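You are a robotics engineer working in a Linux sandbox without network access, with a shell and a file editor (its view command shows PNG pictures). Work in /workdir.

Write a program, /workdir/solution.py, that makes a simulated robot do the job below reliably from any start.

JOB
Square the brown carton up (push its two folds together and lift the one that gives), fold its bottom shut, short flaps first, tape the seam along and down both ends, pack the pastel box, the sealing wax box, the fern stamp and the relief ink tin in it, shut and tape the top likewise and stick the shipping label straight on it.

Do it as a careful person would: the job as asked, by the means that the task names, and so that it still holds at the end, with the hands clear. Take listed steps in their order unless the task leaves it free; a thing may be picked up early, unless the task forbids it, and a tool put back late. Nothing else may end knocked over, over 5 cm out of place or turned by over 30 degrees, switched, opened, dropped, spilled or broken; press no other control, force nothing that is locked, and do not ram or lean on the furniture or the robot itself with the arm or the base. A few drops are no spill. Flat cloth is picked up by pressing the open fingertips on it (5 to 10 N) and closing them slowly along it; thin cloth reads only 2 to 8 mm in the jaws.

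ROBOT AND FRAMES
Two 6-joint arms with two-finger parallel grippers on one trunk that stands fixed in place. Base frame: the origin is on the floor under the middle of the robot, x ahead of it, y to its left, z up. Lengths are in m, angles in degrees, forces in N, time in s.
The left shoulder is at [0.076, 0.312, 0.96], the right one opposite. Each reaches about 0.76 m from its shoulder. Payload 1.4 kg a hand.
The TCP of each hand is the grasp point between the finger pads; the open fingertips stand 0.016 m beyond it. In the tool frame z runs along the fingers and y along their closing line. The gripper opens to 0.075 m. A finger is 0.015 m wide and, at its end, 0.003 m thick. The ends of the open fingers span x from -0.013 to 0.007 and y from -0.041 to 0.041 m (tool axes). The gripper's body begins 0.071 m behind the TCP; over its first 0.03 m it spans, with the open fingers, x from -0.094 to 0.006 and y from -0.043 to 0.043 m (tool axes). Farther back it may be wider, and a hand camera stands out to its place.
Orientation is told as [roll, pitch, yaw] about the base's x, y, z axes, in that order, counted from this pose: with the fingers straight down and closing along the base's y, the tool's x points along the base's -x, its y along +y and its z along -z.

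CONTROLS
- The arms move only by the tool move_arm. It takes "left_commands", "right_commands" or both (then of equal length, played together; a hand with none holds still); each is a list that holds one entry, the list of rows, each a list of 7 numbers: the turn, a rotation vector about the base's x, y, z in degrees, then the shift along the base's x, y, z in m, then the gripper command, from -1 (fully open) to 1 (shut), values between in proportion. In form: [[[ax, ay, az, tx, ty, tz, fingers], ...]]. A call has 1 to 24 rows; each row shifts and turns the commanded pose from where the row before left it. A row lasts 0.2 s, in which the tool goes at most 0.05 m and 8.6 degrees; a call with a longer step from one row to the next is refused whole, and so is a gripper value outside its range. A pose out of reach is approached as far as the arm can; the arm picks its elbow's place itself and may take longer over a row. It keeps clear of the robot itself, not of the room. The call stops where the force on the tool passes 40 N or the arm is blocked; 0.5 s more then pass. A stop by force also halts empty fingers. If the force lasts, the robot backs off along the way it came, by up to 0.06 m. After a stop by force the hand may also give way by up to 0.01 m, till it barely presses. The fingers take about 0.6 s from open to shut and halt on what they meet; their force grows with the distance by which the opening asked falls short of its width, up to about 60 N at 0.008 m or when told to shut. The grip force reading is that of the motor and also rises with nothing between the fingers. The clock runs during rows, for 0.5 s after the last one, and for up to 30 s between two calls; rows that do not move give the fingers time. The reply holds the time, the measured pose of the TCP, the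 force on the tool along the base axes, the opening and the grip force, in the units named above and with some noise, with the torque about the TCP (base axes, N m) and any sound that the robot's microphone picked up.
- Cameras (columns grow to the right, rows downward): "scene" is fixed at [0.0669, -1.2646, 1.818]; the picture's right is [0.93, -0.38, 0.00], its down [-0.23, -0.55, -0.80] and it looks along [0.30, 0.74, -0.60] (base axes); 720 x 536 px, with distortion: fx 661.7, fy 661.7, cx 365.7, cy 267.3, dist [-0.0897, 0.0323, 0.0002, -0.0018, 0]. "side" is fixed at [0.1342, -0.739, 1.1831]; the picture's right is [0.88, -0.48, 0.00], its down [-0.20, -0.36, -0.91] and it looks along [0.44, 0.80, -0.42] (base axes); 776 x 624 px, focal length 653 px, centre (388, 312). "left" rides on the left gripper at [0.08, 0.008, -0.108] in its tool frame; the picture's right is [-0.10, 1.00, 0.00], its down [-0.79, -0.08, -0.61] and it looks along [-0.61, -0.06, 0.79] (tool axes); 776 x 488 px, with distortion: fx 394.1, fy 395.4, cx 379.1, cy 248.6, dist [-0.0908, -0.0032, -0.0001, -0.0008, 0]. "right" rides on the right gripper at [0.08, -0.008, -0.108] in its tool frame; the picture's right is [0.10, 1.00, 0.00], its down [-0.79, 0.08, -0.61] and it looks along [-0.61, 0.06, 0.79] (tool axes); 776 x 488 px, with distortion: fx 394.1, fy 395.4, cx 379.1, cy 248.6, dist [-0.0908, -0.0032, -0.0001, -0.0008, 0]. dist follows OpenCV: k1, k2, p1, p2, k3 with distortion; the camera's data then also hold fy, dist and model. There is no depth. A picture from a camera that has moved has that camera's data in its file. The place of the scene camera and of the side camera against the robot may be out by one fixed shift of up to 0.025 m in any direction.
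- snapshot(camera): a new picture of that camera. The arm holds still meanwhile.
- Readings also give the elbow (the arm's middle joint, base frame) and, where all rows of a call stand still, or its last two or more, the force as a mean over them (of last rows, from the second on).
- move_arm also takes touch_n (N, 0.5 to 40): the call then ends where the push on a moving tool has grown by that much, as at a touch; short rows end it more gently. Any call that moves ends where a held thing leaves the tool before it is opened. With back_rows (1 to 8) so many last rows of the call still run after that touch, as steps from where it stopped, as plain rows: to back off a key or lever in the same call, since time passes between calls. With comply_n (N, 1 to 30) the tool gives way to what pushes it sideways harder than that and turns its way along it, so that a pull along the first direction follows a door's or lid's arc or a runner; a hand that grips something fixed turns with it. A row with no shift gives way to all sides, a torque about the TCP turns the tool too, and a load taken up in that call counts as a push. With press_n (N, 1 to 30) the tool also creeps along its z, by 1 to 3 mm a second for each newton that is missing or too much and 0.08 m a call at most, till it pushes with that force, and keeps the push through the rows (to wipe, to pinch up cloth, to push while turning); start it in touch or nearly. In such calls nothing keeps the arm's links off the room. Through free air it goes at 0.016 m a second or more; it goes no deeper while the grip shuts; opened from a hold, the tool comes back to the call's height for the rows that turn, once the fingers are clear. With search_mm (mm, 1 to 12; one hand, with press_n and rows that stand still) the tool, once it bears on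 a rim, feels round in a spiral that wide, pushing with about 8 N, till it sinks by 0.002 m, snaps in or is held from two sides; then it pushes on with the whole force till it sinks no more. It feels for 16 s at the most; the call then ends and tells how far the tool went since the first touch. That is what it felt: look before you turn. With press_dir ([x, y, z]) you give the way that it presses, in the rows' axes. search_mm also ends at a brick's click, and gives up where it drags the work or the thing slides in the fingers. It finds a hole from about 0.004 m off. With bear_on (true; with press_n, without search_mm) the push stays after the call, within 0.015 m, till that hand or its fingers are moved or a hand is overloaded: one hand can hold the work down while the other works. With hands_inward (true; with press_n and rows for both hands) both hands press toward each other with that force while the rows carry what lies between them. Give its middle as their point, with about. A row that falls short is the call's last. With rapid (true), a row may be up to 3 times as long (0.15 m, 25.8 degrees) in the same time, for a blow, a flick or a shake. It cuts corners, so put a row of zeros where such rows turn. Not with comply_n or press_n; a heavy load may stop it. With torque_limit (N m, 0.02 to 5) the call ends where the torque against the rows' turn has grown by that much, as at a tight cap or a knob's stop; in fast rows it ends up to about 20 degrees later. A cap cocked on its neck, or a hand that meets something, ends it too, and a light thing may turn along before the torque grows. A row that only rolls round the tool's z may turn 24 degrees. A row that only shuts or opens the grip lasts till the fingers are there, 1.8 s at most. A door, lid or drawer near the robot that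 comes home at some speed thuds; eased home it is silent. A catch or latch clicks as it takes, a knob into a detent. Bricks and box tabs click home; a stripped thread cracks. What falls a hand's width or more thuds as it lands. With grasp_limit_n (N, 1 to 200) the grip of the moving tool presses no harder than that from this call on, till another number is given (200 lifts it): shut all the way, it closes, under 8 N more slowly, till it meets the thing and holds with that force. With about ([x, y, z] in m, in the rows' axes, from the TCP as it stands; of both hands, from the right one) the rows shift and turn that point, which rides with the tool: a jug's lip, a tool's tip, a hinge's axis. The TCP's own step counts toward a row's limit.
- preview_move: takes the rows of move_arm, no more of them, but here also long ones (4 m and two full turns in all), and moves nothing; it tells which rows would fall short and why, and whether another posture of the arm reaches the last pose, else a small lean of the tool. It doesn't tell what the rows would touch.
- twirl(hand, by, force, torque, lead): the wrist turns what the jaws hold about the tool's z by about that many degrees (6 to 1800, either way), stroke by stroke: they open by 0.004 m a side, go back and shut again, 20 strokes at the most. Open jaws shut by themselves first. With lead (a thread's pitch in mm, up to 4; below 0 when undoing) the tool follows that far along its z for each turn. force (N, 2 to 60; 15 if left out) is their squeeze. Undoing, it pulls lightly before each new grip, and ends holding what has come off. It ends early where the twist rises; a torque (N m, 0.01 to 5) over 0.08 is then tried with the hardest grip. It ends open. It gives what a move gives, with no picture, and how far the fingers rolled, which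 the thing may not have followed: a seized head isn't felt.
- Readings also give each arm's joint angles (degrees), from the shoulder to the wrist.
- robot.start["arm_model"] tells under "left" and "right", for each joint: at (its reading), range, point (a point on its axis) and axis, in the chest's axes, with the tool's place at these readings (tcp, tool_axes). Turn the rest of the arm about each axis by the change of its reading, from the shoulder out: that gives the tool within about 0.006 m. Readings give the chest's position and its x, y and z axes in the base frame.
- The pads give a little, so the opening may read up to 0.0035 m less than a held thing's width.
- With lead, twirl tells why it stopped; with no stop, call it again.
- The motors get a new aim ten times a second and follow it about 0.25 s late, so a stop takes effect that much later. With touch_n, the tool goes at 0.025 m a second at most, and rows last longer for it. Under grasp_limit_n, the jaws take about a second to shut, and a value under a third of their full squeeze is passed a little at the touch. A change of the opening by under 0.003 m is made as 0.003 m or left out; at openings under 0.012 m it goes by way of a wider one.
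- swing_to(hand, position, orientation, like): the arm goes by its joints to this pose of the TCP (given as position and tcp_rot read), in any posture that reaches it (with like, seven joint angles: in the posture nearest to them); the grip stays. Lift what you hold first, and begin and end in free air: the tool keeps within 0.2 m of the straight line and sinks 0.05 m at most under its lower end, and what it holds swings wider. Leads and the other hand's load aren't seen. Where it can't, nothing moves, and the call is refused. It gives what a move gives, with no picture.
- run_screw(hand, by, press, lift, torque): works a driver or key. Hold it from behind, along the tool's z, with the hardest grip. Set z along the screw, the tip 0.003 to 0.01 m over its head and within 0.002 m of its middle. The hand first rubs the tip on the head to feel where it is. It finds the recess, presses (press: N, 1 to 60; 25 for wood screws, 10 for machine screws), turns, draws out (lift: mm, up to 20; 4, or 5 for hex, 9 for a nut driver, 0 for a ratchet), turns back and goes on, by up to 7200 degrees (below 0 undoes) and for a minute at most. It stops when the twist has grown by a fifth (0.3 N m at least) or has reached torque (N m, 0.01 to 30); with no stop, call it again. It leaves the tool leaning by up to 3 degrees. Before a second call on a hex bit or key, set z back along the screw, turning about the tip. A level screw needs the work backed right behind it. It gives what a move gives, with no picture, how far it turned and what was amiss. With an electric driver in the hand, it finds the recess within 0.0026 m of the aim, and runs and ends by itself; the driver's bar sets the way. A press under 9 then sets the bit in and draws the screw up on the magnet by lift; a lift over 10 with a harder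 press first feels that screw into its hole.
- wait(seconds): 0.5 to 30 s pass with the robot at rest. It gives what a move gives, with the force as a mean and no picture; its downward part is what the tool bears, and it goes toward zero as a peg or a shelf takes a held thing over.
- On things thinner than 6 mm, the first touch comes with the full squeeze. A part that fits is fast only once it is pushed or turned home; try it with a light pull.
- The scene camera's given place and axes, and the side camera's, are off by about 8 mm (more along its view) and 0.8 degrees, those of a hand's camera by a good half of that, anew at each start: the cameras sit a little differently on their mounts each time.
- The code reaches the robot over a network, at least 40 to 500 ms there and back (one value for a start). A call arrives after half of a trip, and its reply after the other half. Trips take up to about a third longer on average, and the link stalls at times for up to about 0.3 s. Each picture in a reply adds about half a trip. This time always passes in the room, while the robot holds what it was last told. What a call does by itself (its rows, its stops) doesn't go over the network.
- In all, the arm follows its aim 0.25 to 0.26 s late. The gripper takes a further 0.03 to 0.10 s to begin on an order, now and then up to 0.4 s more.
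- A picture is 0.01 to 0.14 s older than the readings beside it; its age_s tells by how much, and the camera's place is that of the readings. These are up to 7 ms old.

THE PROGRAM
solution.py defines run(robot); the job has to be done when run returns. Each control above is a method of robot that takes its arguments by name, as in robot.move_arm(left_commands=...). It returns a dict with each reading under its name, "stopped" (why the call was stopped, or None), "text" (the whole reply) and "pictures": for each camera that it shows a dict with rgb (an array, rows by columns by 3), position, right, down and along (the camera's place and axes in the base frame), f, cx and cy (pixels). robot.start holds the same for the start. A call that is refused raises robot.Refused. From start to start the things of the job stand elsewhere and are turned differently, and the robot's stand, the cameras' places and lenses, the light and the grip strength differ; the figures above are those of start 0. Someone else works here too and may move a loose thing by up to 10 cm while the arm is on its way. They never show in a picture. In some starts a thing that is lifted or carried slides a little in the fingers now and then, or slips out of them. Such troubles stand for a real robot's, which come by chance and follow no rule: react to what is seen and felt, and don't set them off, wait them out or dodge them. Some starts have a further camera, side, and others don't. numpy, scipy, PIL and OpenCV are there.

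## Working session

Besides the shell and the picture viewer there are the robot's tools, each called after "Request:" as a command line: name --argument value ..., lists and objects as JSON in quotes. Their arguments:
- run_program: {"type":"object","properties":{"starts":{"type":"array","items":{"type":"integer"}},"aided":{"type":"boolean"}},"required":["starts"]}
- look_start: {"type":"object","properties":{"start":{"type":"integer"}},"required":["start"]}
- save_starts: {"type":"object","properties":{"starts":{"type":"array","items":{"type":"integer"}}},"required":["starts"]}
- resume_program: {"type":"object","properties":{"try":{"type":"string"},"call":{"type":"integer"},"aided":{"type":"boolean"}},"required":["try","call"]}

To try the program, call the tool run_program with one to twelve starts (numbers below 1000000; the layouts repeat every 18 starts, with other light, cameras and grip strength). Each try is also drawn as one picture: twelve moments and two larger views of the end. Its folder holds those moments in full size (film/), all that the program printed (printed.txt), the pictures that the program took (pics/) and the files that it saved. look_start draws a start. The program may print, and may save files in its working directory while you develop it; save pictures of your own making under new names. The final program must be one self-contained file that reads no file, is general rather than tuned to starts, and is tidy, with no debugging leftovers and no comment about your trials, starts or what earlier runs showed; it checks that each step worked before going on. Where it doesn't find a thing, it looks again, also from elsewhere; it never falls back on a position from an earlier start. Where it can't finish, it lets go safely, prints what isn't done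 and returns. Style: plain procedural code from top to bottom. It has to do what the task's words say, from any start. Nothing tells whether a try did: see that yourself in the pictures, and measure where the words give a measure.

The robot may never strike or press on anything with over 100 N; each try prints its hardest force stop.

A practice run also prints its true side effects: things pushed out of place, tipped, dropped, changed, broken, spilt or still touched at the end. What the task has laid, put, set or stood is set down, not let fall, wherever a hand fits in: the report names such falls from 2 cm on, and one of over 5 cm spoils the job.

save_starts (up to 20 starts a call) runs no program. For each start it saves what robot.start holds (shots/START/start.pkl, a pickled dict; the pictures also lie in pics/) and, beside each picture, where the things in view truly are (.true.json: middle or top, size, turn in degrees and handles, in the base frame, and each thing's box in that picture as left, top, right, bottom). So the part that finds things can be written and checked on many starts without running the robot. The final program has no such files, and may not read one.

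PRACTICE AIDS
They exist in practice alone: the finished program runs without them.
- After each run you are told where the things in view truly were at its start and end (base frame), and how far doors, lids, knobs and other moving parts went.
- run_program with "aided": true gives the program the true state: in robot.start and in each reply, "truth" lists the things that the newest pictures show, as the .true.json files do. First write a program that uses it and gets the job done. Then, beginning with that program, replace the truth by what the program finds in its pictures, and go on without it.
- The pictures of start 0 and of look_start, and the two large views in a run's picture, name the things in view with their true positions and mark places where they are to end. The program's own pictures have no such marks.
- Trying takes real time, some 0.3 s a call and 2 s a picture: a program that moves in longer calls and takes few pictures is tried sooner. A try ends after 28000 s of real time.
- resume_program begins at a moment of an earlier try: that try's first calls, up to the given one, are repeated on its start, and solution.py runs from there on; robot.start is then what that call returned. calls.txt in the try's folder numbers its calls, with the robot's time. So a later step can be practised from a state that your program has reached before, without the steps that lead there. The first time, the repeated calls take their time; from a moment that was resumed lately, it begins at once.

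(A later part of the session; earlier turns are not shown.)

```bash
cd /workdir; wc -l p/*.py; cat p/6_tape.py
```

```text
   473 p/1_motion.py
   359 p/2_vision.py
   266 p/3_finding.py
   159 p/4_goods.py
   463 p/5_carton.py
   272 p/6_tape.py
   187 p/7_pack.py
   123 p/8_run.py
    99 p/9_dev.py
  2401 total


# ---------------------------------------------------------------- the tape gun

GUN_BALLS = np.array([(0.02, 0, 0, 0.02), (0.06, 0, 0, 0.02), (0.27, -0.005, 0, 0.038), (0.293, -0.03, 0, 0.016)]
                     + [(*(HUB + about(Z, turn) @ X * 0.026), 0.034) for turn in range(0, 360, 60)])
GUN_SLOPES = np.arange(40, 91, 5.0)


def gun_grip(slope, flip=1):
    """The hand on the gun's handle, in the gun's frame; flipped, the camera is on the side of the roll."""
    return vector(0.095 - 0.005 * flip, 0, -0.006 + 0.002 * flip), axes(vector(cosd(slope), 0, -sind(slope)), flip * Y)


TAPING_GRIP = gun_grip(80, -1)


def as_held(shift):
    """The grip for taping once the gun is lifted and droops a little, with the fingers farther back by a shift."""
    return TAPING_GRIP[0] - shift * X, about(Y, -2) @ TAPING_GRIP[1]


def on_gun(spot, grip, up=0):
    return place(spot, (grip[0] + (GUN_HEIGHT + up) * Z, grip[1]))


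def note_gun(grip):
    """Takes note of how the right hand holds the gun, or with None that it is empty."""
    g.grip, g.load["right"], g.carried["right"] = grip, EMPTY, np.zeros((0, 4))
    if grip:
        p, R = grip
        g.load["right"] = 4.5, ([0.175, 0.015, 0] - p) @ R, (ROLLER - p) @ R
        g.carried["right"] = np.c_[(GUN_BALLS[:, :3] - p) @ R, GUN_BALLS[:, 3]]


def gun_reach(spots, grip):
    return rate([{"right": on_gun(spots, grip, up)} for up in (0, 0.06)], surroundings(["gun"]) + carton_solids(),
                TABLE_TOP, 0.06)


def take_gun(grip):
    """Closes the right hand on the gun's handle."""
    travel(right=on_gun(g.gun, grip, 0.075), jaws={"right": 0.06})
    settle("right", within=0.003)
    spot = fit_gun([shoot("right")], g.gun)
    if spot is None:
        g.gun = seek(find_gun, "right", beside(g.gun, *HUB[:2]), 0.13)
        raise Trouble("the gun has moved")
    g.gun = spot
    go(right=on_gun(spot, grip), step=0.015)
    settle("right")
    go(jaws={"right": 0}, rows=5, grasp_limit_n=200)
    holds("right", 0.016, 0.027)
    note_gun(grip)
    g.stand, g.gun = spot, None


def lay_gun(spot):
    """Sets the gun down at a spot that it is held over, and lets go."""
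    grip = g.grip
    go(right=on_gun(spot, grip, 0.02), step=0.02, turn=5)
    go(right=on_gun(spot, grip, -0.002), step=0.006)
    note_gun(None)
    g.gun = spot
    go(right=on_gun(spot, grip), rows=3)
    go(jaws={"right": 0.06}, rows=4)
    go(right=on_gun(spot, grip, 0.075), step=0.02)


def move_gun(goal):
    """Lays the gun down elsewhere."""
    score = gun_reach(np.linspace(g.gun, goal, 3)[:, None], gun_grip(GUN_SLOPES)).min(0)
    grip = gun_grip(best(GUN_SLOPES, score - 0.1 * np.abs(GUN_SLOPES - 70), "move the gun", -6))
    hub = beside(g.gun, *HUB[:2])
    take_gun(grip)
    go(right=[on_gun(beside(spot, *-HUB[:2]), grip, 0.025) for spot in np.linspace(hub, beside(goal, *HUB[:2]), 4)],
       step=0.015, turn=5)
    lay_gun(goal)
    g.gun = seek(find_gun, "right", beside(goal, *HUB[:2]), 0.1)
    if norm((g.gun - goal) * [1, 1, 0.002]) > 0.035:
        raise Trouble("the gun does not lie where it should")


def gun_stand():
    """A spot for the gun far to the right, where it can be gripped for taping."""
    hubs = options(np.arange(0.26, 0.6, 0.015), np.arange(-0.66, -0.2, 0.015), range(15, 100, 5)).T
    spots = beside(hubs, *-HUB[:2])
    P = at(spots[:, None], GUN_BALLS[2:, :3] + GUN_HEIGHT * Z)
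    score = 400 * np.minimum(within(g.table, P)[..., :2].min((1, 2)) - 0.035,
                             (distance(P, surroundings(["gun"]) + carton_solids()) - GUN_BALLS[2:, 3]).min(1) - 0.01)
    spots, P, score = spots[score > 0], P[score > 0], score[score > 0]
    score = np.minimum(score, gun_reach(spots, TAPING_GRIP) - 2)
    return best(spots, np.where(score > 0, 0.3 * np.minimum(score, 4) + 40 * (P @ [0.4, -1, 0]).min(1), -1),
                "lay the gun ready")


def roller_pose(level, along, up, slope, push=ZERO):
    """The hand that holds the gun's roller in the plane of the seam, with the handle at a slope."""
    R = np.c_[Y * cosd(slope) - Z * sind(slope), -Y * sind(slope) - Z * cosd(slope), -X]
    return vector(0, along, level + up) + R @ (g.grip[0] - ROLLER), R @ g.grip[1], push


def press_pose(level, x, y, heading, lean, push=ZERO, up=0):
    """The left fingertips on the shut top."""
    return with_point(vector(x, y, level + 0.0525 + up), leaning(heading, lean), (0.007, 0, 0.016), push)


def seam_pose(level, push=ZERO, up=0):
    """The left fingers on both long flaps, as upright as reach allows, since they grip and press best so."""
    leans = np.arange(30, 50, 2.0)
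    reach = ease("left", place(g.carton["spot"], press_pose(level, 0, 0.057, -90, leans)))
    return press_pose(level, 0, 0.057, -90, leans[np.minimum(reach, 8).argmax()], push, up)


def edge_pose(level, push=ZERO, up=0):
    """The left fingers on the far long flap, out of the gun's way."""
    return press_pose(level, 0.053, 0.045, -146, 72, push, up)


def taping_fit(spots):
    """Scores of spots as places to tape the standing carton's seam."""
    level, gun, g.gun = carton_level(g.carton), g.gun, None
    note_gun(as_held(0.003))
    g.carried["right"][0, 3] = 0.075  # the handle has to pass well clear of the left elbow
    first, second = press_pose(level, 0, 0.057, -90, 44), edge_pose(level)
    moments = [{"left": left, "right": roller_pose(level, *station)} for left, *station in (
        (first, -0.133, -0.007, 52), (first, -0.03, 0.063, 70), (second, 0.087, 0.063, 98), (second, 0.116, 0.072, 132),
        (second, 0.129, 0.056, 143), (second, 0.119, 0.002, 143), (second, 0.15, 0.1, 115))]
    score = suits(spots, moments, 0.02)
    note_gun(None)
    g.gun = gun
    return score


def taping_spot(folded=False):
    """Where the seam can be taped with some leeway: where the long flaps can be folded, or if they are, near by."""
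    def leeway(spots):
        return np.min([taping_fit(spots + shift * X) for shift in (-0.01, 0.006)], 0) + 1

    foot, spot = g.carton["foot"], g.carton["spot"]
    fitting = partial(room, overhang=0.035, **STANDING, foot=foot)
    if folded:
        return choose_spot("tape the carton", spot, np.clip(spot[2], 37, 50) + np.array([-3, 0, 3]), fitting, leeway)
    return choose_spot("tape the carton", (0.46, -0.14, 45), range(30, 67, 3), fitting,
                       partial(suits, moments=folding_moments("long", foot)), leeway)


def ready_gun():
    move_gun(gun_stand())


def return_gun():
    """Lays the gun back where it was found, unless the carton is in the way."""
    hubs = np.linspace(beside(g.gun, *HUB[:2]), beside(g.home, *HUB[:2]), 5)
    P = at(beside(hubs, *-HUB[:2])[:, None], GUN_BALLS[:, :3] + GUN_HEIGHT * Z)
    if (distance(P, carton_solids()) - GUN_BALLS[:, 3]).min() > 0.012:
        move_gun(g.home)


def roll_shift():
    """How far ahead of its place the right camera sees the rim of the roll, with the gun held for taping."""
    picture, (p, R), shifts = shoot("right"), measured("right"), np.arange(0.017, -0.017, -0.0002)
    P = vector(0.1354 + shifts[:, None], np.linspace(0.015, 0.025, 7), 0.0235)
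    yellow = tint(seen(picture, p + (P - g.grip[0]) @ g.grip[1] @ R.T)[0].mean(1))[:, 1]
    log("   roll shift", 1000 * shifts[4 + (yellow[:-8] - yellow[8:]).argmax()], (yellow[:-8] - yellow[8:]).max())
    return shifts[4 + (yellow[:-8] - yellow[8:]).argmax()]


def stow_gun():
    """Lays the gun down where it was taken, or finds it if it has left the hand."""
    if g.grip and opening("right") < 0.012:
        under = np.r_[point_of("right", g.load["right"][1])[:2], g.stand[2]]
        note_gun(None)
        g.gun = beside(under, *-HUB[:2])
        g.gun = seek(find_gun, "right", under, 0.13)
    elif g.grip:
        travel(right=on_gun(g.stand, g.grip, 0.065))
        lay_gun(g.stand)


def shut_flaps():
    """Presses both long flaps down with the left hand and keeps them there; tells the carton's level as felt."""
    level = carton_level(g.carton)

    def pose(angle, push, up=0):
        width = np.interp(angle, (48, 72), (0.075, 0.044))
        up += (SHORT + CARD / 2 - width / 2) * cosd(angle) / sind(angle)
        return {"left": place(g.carton["spot"], seam_pose(level, -push * (Z + 0.08 * Y), up)), "jaws": {"left": width}}

    travel(**pose(45, 0, 0.035))
    if locate_carton() > 0.015:
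        raise Trouble("the carton has moved")
    settle("left", within=0.003)
    g.states = long_folds((90, 90), (52, 52), (90, 24), (24, 90), (48, 24), (24, 48))
    for angle, push in ((50, 2), (62, 5), (75, 8), (90, 10), (90, 12.5)):
        go(**pose(angle, push), step=0.008, rows=3)
    higher = measured("left")[0][2] - g.want["left"][0][2]
    if higher > 0.014:
        raise Trouble("the flaps do not shut")
    return level + min(higher, 0.004)


def run_tape(left_level):
    """Runs the gun up the right wall, along the seam and down the left wall, while the left hand holds the top.

    The seam counts as taped if the tape is heard to unroll on both walls, and not to part between them.
    """
    level, bias, felt = carton_level(g.carton), np.zeros(3), np.zeros(3)

    def roll(along, up, slope, onto=ZERO, push=0, feel=False, step=0.006, **options):
        p, R, F = roller_pose(level, along, up, slope, push * onto)
        act(right=(p + felt + bias, R, F), step=step, turn=5, **options)
        miss = vector(0, along, level + up) + felt - within(g.carton["spot"], point_of("right", g.load["right"][2]))
        log("      roller", ints(1000 * (vector(0, along, up) - miss)), true_roller())
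        if norm(miss) > 0.04 or norm(rotvec(measured("right")[1] @ g.want["right"][1].T)) > 12:
            raise Trouble("the gun is caught")
        bias[:] += 0.6 * (miss - onto * (miss @ onto))
        felt[:] -= feel * onto * (miss @ onto)

    edge = partial(edge_pose, left_level)
    travel(right=place(g.carton["spot"], roller_pose(level, -0.141, 0.012, 57)))
    roll(-0.134, -0.005, 53, step=0.015)
    if abs(roll_shift() + 0.001) > 0.004:
        raise Trouble("the gun has slid in the fingers")
    roll(-0.131, -0.007, 52)
    g.heard = []
    roll(-0.119, -0.007, 52, Y, 2.5, True, step=0.004)
    roll(-0.119, -0.007, 52, Y, 5, rows=4)
    roll(-0.119, 0.014, 52, Y, 5.2)
    first, g.heard = g.heard, []
    roll(-0.119, 0.034, 52, Y, 5.4, True)
    roll(-0.122, 0.04, 52, Y, rows=3)
    for station in ((-0.128, 0.06, 58), (-0.116, 0.075, 64), (-0.09, 0.074, 70), (-0.088, 0.064, 70, -Z, 2),
                    (-0.086, 0.063, 70, -Z, 5, True), (-0.08, 0.063, 70, -Z, 6, True), (-0.03, 0.063, 72, -Z, 6, True)):
        roll(*station)
    act(left=[seam_pose(left_level, up=0.005), press_pose(left_level, 0.01, 0.06, -90, 45, up=0.03)])
    act(left=press_pose(left_level, 0.06, 0.05, -146, 72, up=0.03), jaws={"left": 0})
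    act(left=edge(up=0.012))
    settle("left", within=0.003)
    act(left=edge(-9 * Z), rows=4)
    roll(0.03, 0.063, 82, -Z, 6, True)
    roll(0.087, 0.063, 98, -Z, 6, True)
    roll(0.089, 0.065, 100, -Z, rows=3)
    for station in ((0.097, 0.074, 115), (0.116, 0.072, 132), (0.129, 0.056, 143), (0.128, 0.037, 144)):
        roll(*station)
    middle, g.heard = g.heard, []
    roll(0.119, 0.035, 144, -Y, 2, left=edge(Y - 11 * Z))
    roll(0.119, 0.033, 144, -Y, 5, rows=3, left=edge(3 * Y - 11 * Z))
    roll(0.119, 0.018, 144, -Y, 5.5)
    roll(0.119, 0, 143, -Y, 5.5, True)
    last = g.heard[:]
    roll(0.122, -0.002, 142, -Y, rows=3, left=edge(-9 * Z))
    for station in ((0.129, 0, 133), (0.131, 0, 125), (0.133, 0, 115), (0.15, 0, 115)):
        roll(*station)
    g.taped, g.states = "rip" in first and "rip" in last and "snap" not in middle + last, g.states[:2]
    log("   heard", first, middle, last)
    roll(0.15, 0.1, 115, step=0.015)
    act(left=edge(up=0.005), rows=3)
    back_off("left", 0.08, other=place(g.carton["spot"], roller_pose(level, 0.08, 0.115, 100)))
    roll(0, 0.13, 80, step=0.03)


def tape_seam():
    """Takes the gun, shuts the long flaps and tapes them."""
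    if gun_reach(g.gun, TAPING_GRIP) < 1:
        ready_gun()
    take_gun(TAPING_GRIP)
    note_gun(as_held(roll_shift()))
    go(right=on_gun(g.stand, g.grip, 0.065), step=0.02)
    run_tape(shut_flaps())
    p, R, _ = roller_pose(carton_level(g.carton), -0.16, 0.11, 72)
    act(right=(p - 0.06 * X, R), step=0.03, turn=6)
```

```bash
cd /workdir; cat p/7_pack.py p/8_run.py
```

```text
# ---------------------------------------------------------------- packing

SLOTS = {"pastel box": (-0.035, 0.06, 0.056), "sealing wax box": (-0.035, -0.06, 0.056),
         "fern stamp": (-0.035, 0, 0.056), "relief ink tin": (-0.029, 0, 0.066)}  # of the hand, in the carton


def packing_pose(slot, up=0, lean=0):
    return np.add(slot, up * Z), about(X, 130 * slot[1]) @ leaning(0, lean)


def packing_spot():
    moments = [{"left": packing_pose(slot, up, lean)} for slot in SLOTS.values() for up, lean in ((0, 0), (0.06, 0), (0.17, 14))]
    return choose_spot("pack the carton", (0.41, 0, 0), range(-30, 16, 5), partial(room, **STANDING, foot=90),
                       partial(suits, moments=moments, width=0.06))


def pack(name):
    """Lowers one of the goods into its place in the carton, with the camera outside over the near flap."""
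    def pose(up):
        leans = np.arange(0, 40, 2.0)
        poses = place(g.carton["spot"], packing_pose(SLOTS[name], up, leans))
        i = np.argmax(np.minimum(ease("left", poses), 5))
        return poses[0][i], poses[1][i]

    if name not in g.goods:
        return
    pick("left", name, True)
    carry(pose(0.18))
    if locate_carton() > 0.02:
        go(left=pose(0.18))
    go(left=pose(0.17))
    settle("left", within=0.003)
    go(left=[pose(up) for up in (0.14, 0.1, 0.06, 0.025)], step=0.02)
    go(left=pose(0), step=0.008)
    log("   low", name, T(name)["centre"], T(name)["tilt"])
    let_go()
    go(left=[pose(up) for up in (0.06, 0.1, 0.15)], step=0.03)
    log("   in", name, within(g.carton["spot"], T(name)["centre"]), T(name)["tilt"])


# ---------------------------------------------------------------- the label

TOP = 2 * BODY


def label_pose(heading, roll, spot, ahead, height, pitch, push=0):
    """The left fingertips on the near end of the label, for a spot of its middle, tipped down by a pitch."""
    R = about(Y, pitch) @ leaning(heading, 90, roll)
    return place(spot, with_point(vector(ahead - 0.027, 0, height), R, push=push * Z))


def label_spot():
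    return beside(g.carton["spot"], -0.033, 0, -90)


def take_label():
    """Pinches the label's free end and peels it off the feeder by tipping the wrist."""
    def pose(ahead, up, pitch, push=0):
        return label_pose(*style, g.feeder, ahead, LABEL[2] + up, pitch, push)

    def choose():
        styles = options(range(-30, 31, 10), (90, -90))
        stations = [(g.feeder, ahead, LABEL[2] + up, pitch) for ahead, up, pitch in (
            (-0.045, 0.02, 20), (0, 0, 20), (0.002, 0.008, 52), (-0.004, 0.03, 48))]
        moments = [{"left": label_pose(*styles, *station)} for station in stations + [(label_spot(), 0, TOP + 0.012, 30)]]
        score = rate(moments, surroundings(["feeder"]) + TABLE_TOP, width=0.034)
        log("   label score", score)
        return best(styles.T, np.minimum(score, 3) - 0.1 * np.abs(styles[0]), "take the label", -9)

    park("right")
    look("left", grid(g.feeder, (0.06, 0.05), 0.02, LABEL[2]).reshape(-1, 3), 1, 0.2, 0.35)
    found = seek(partial(find_top, "label"), "left", g.feeder, 0.12)
    g.feeder = np.r_[found[:2], g.feeder[2] + wrap(found[2] - g.feeder[2], 180)]
    log("   label", g.feeder, T("shipping label"))
    style = choose()
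    travel(left=pose(-0.045, 0.02, 20), jaws={"left": 0.034})
    go(left=pose(-0.03, 0, 20))
    settle("left")
    go(left=pose(0, 0, 20), step=0.01)
    settle("left")
    go(jaws={"left": 0}, rows=4, grasp_limit_n=200)
    for station in ((0.002, 0.008, 52, 1), (0.002, 0.012, 56, 2), (0.004, 0.016, 60, 3)):
        go(left=pose(*station), turn=4, rows=3)
        log(T("shipping label"), T("label feeder"))
        if opening("left") < 0.0015:
            break
    else:
        raise Trouble("the label does not come off")
    g.label = style
    go(left=[pose(-0.004, 0.03, 48), pose(-0.025, 0.055, 38), pose(-0.06, 0.07, 28)], step=0.01)
    log(T("shipping label"), T("label feeder"))


def label_turn():
    """How far the label is turned in the left fingers, as the right camera sees it; None if it is not there."""
    (p, R), (flat, frame, _) = measured("left"), label_pose(*g.label, g.feeder, 0, LABEL[2], -5)
    picture = shoot("right")
    picture["pose"] = flat + frame @ R.T @ (picture["pose"][0] - p), frame @ R.T @ picture["pose"][1]
    found = find_top("label", [picture], g.feeder, (0.02, 0.02))
    log("   label turn", found, g.feeder)
    return None if found is None else wrap(found[2] - g.feeder[2], 180)


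def lower_label(spot, height):
    """Lays the label down, far end first."""
    pose = partial(label_pose, *g.label, spot)
    go(left=pose(0, height + 0.05, 30), step=0.02)
    settle("left")
    go(left=pose(0, height + 0.012, 30), step=0.005)


def release_label(spot, height):
    """Draws the lower finger out from under the label and off its glue."""
    pose, g.label = partial(label_pose, *g.label, spot), None
    go(jaws={"left": 0.01}, rows=4)
    go(left=pose(-0.06, height + 0.014, 30), step=0.006)
    log(T("shipping label"), spot)
    go(left=pose(-0.07, height + 0.07, 30))


def return_label():
    if g.label is not None:
        travel(left=label_pose(*g.label, g.feeder, 0, LABEL[2] + 0.07, 30))
        lower_label(g.feeder, LABEL[2])
        release_label(g.feeder, LABEL[2])


def dab_pose(spot, heading, lean, x, y, up=0, push=0):
    """The right fingertips on a point of the label where it lies on the carton."""
    return place(spot, with_point(vector(x, y, TOP + up), leaning(heading, lean), (0.005, 0, 0.016), -push * Z))


def dab_style(spot, places, **other):
    """Heading and lean in which the right hand reaches places along the label."""
    styles = options(range(40, 171, 10), range(5, 51, 5))
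    score = rate([{"right": dab_pose(spot, *styles, x, 0, up), **other} for x in places for up in (0, 0.03)],
                 surroundings(), width=0)
    return best(styles.T, np.minimum(score, 10) - 0.05 * np.abs(styles[1] - 20) - 0.01 * np.abs(styles[0] - 100),
                "press the label", -9)


def stick_label():
    """Takes the label and lays it lengthwise on the carton's near top flap.

    The right hand holds it down while the left lets go.
    """
    if g.labelled:
        return
    if g.label is None:
        take_label()
    travel(left=label_pose(*g.label, label_spot(), 0, TOP + 0.08, 30))
    look("right", grid(label_spot(), (0.09, 0.05), 0.02, TOP + 0.03).reshape(-1, 3), 1, 0.25, 0.4)
    locate_carton()
    spot = label_spot()
    go(left=label_pose(*g.label, spot, 0, TOP + 0.06, 30), step=0.02)
    g.label = g.label - (label_turn() or 0, 0)
    dab = partial(dab_pose, spot, *dab_style(spot, [0.028], left=label_pose(*g.label, spot, 0, TOP + 0.012, 30)), 0.028, 0)
    lower_label(spot, TOP)
    log(T("shipping label"))
    g.labelled = True
    travel(right=dab(0.035), jaws={"right": 0})
    settle("right", within=0.003)
    go(right=[dab(), dab(0, 7)], step=0.008, rows=4)
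    release_label(spot, TOP)
    go(right=[dab(), dab(0.04)], step=0.02, rows=2)


def press_label():
    """Sees that the label lies straight, and presses it down all over."""
    park("left")
    spot = seek(partial(find_top, "label", base=TOP - LABEL[2]), "right", label_spot(), 0.1)
    locate_carton()
    askew = wrap(spot[2] - label_spot()[2], 180)
    spot[2] = label_spot()[2] + askew
    log("   stuck", spot, askew, T("shipping label"))
    dab = partial(dab_pose, spot, *dab_style(spot, (-0.04, 0.04)))
    travel(right=dab(0.037, 0, 0.03), jaws={"right": 0})
    settle("right", within=0.003)
    for y in (0, 0.018, -0.018):
        go(right=[dab(x, y, up, push) for x in np.linspace(0.037, -0.037, 6)
                  for up, push in ((0.01, 0), (0, 1), (0, 6), (0.01, 0))], step=0.02, rows=2)
        log(T("shipping label"))
    back_off("right")
    if abs(askew) > 8:
        print(f"The label lies askew by {abs(askew):.0f} degrees.")


# ---------------------------------------------------------------- the job

def withdraw(*more):
    """Draws the hands out of the work and sets down what they carry."""
    def leave(hand):
        if hand in working:
            go(**{hand: measured(hand)}, rows=2)
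            if not (g.held and g.held.hand == hand or {"left": g.label, "right": g.grip}[hand] is not None):
                go(jaws={hand: min(max(opening(hand) + 0.012, g.jaws[hand]), 0.075)}, rows=2, grasp_limit_n=200)
            back_off(hand)
            working.remove(hand)
            if hand in g.astray:
                rejoin(hand)

    working, tips = set(SIDE), {hand: point_of(hand) for hand in SIDE}
    for step in [partial(leave, hand) for hand in 2 * list(SIDE)] + [partial(put_back, tips), stow_gun, *more]:
        try:
            step()
        except Trouble as trouble:
            print("While withdrawing:", trouble)


def attempt(step, *args):
    """Does a step.  If it fails, withdraws, sees what has become of the carton and tries again."""
    for failures in range(4):
        try:
            if failures and step is not survey:
                withdraw()
                park("left", "right")
                locate_carton("left")
            return step(*args)
        except Trouble as trouble:
            print(f"{step.__name__.replace('_', ' ')}: {trouble}")
            log("RETRY", step.__name__, trouble)
    raise GiveUp(step.__name__.replace("_", " "))


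def lay_for_standing():
    if lying_fit(g.carton["spot"][None])[0] < 2:
        goal = lying_spot(lying_stations, g.carton["spot"])
        transfer(partial(lying_stations, goal), {"spot": goal})


def topple():
    """Lays the taped carton down, from a spot where both hands can get behind it."""
    def reach(spots):
        return np.minimum(*(clamp_fit(spots, hand, 70) for hand in SIDE))

    if g.carton["lying"]:
        return
    if reach(g.carton["spot"]) < 3:
        slide_to(choose_spot("topple the carton", np.r_[g.carton["spot"][:2], 25], range(0, 41, 5), room, reach))
    state = {**LYING, "foot": 90}
    goal = lying_spot(toppling_stations, (0.48, -0.14, -10), **state)
    transfer(partial(toppling_stations, goal), {**state, "spot": goal})
    if not g.carton["lying"]:
        raise Trouble("the carton does not lie")


def folding_spot():
    return standing_spot((0.44, -0.06, 0), g.carton["foot"], folding_moments("short", g.carton["foot"]))


def shut_and_tape():
    """Takes the carton to where it can be taped, folds the long flaps if they are not down, and tapes them."""
    if min(g.carton["flaps"][:2]) < 33:
        turn_to(taping_spot())
        fold_long_flaps()
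    if not g.taped:
        goal = taping_spot(True)
        if taping_fit(g.carton["spot"]) < min(0, taping_fit(goal) - 3):
            slide_to(goal)
        tape_seam()
    stow_gun()
    locate_carton("left")
    whole, g.taped = g.taped, False
    if not whole or min(g.carton["flaps"][:2]) < 75:
        raise Trouble("the tape does not hold the flaps from end to end")


def close_end():
    attempt(turn_to, folding_spot())
    attempt(fold_short_flaps)
    attempt(shut_and_tape)


def job():
    """Does the job, and strikes each part off the list once it is done."""
    attempt(survey)
    clear_goods()
    attempt(ready_gun)
    attempt(square_up)
    g.to_do.remove("squaring the carton up")
    attempt(lay_for_standing)
    attempt(stand_up, folding_spot())
    close_end()
    g.to_do.remove("shutting and taping its bottom")
    attempt(topple)
    attempt(stand_up, packing_spot())
    for name in SLOTS:
        attempt(pack, name)
        g.to_do.remove("packing the " + name)
    close_end()
    g.to_do.remove("shutting and taping its top")
    attempt(stick_label)
    attempt(press_label)
    g.to_do.remove("sticking the label on")
    attempt(return_gun)
    park("left", "right")


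def run(robot):
    begin(robot)
    g.to_do = ["squaring the carton up", "shutting and taping its bottom", *("packing the " + name for name in SLOTS),
               "shutting and taping its top", "sticking the label on"]
    try:
        job()
    except (Trouble, GiveUp, robot.Refused, ValueError) as trouble:
        print("Giving up:", trouble)
        withdraw(return_label)
    print("Not done: " + ", ".join(g.to_do) if g.to_do else "The job is done.")
```

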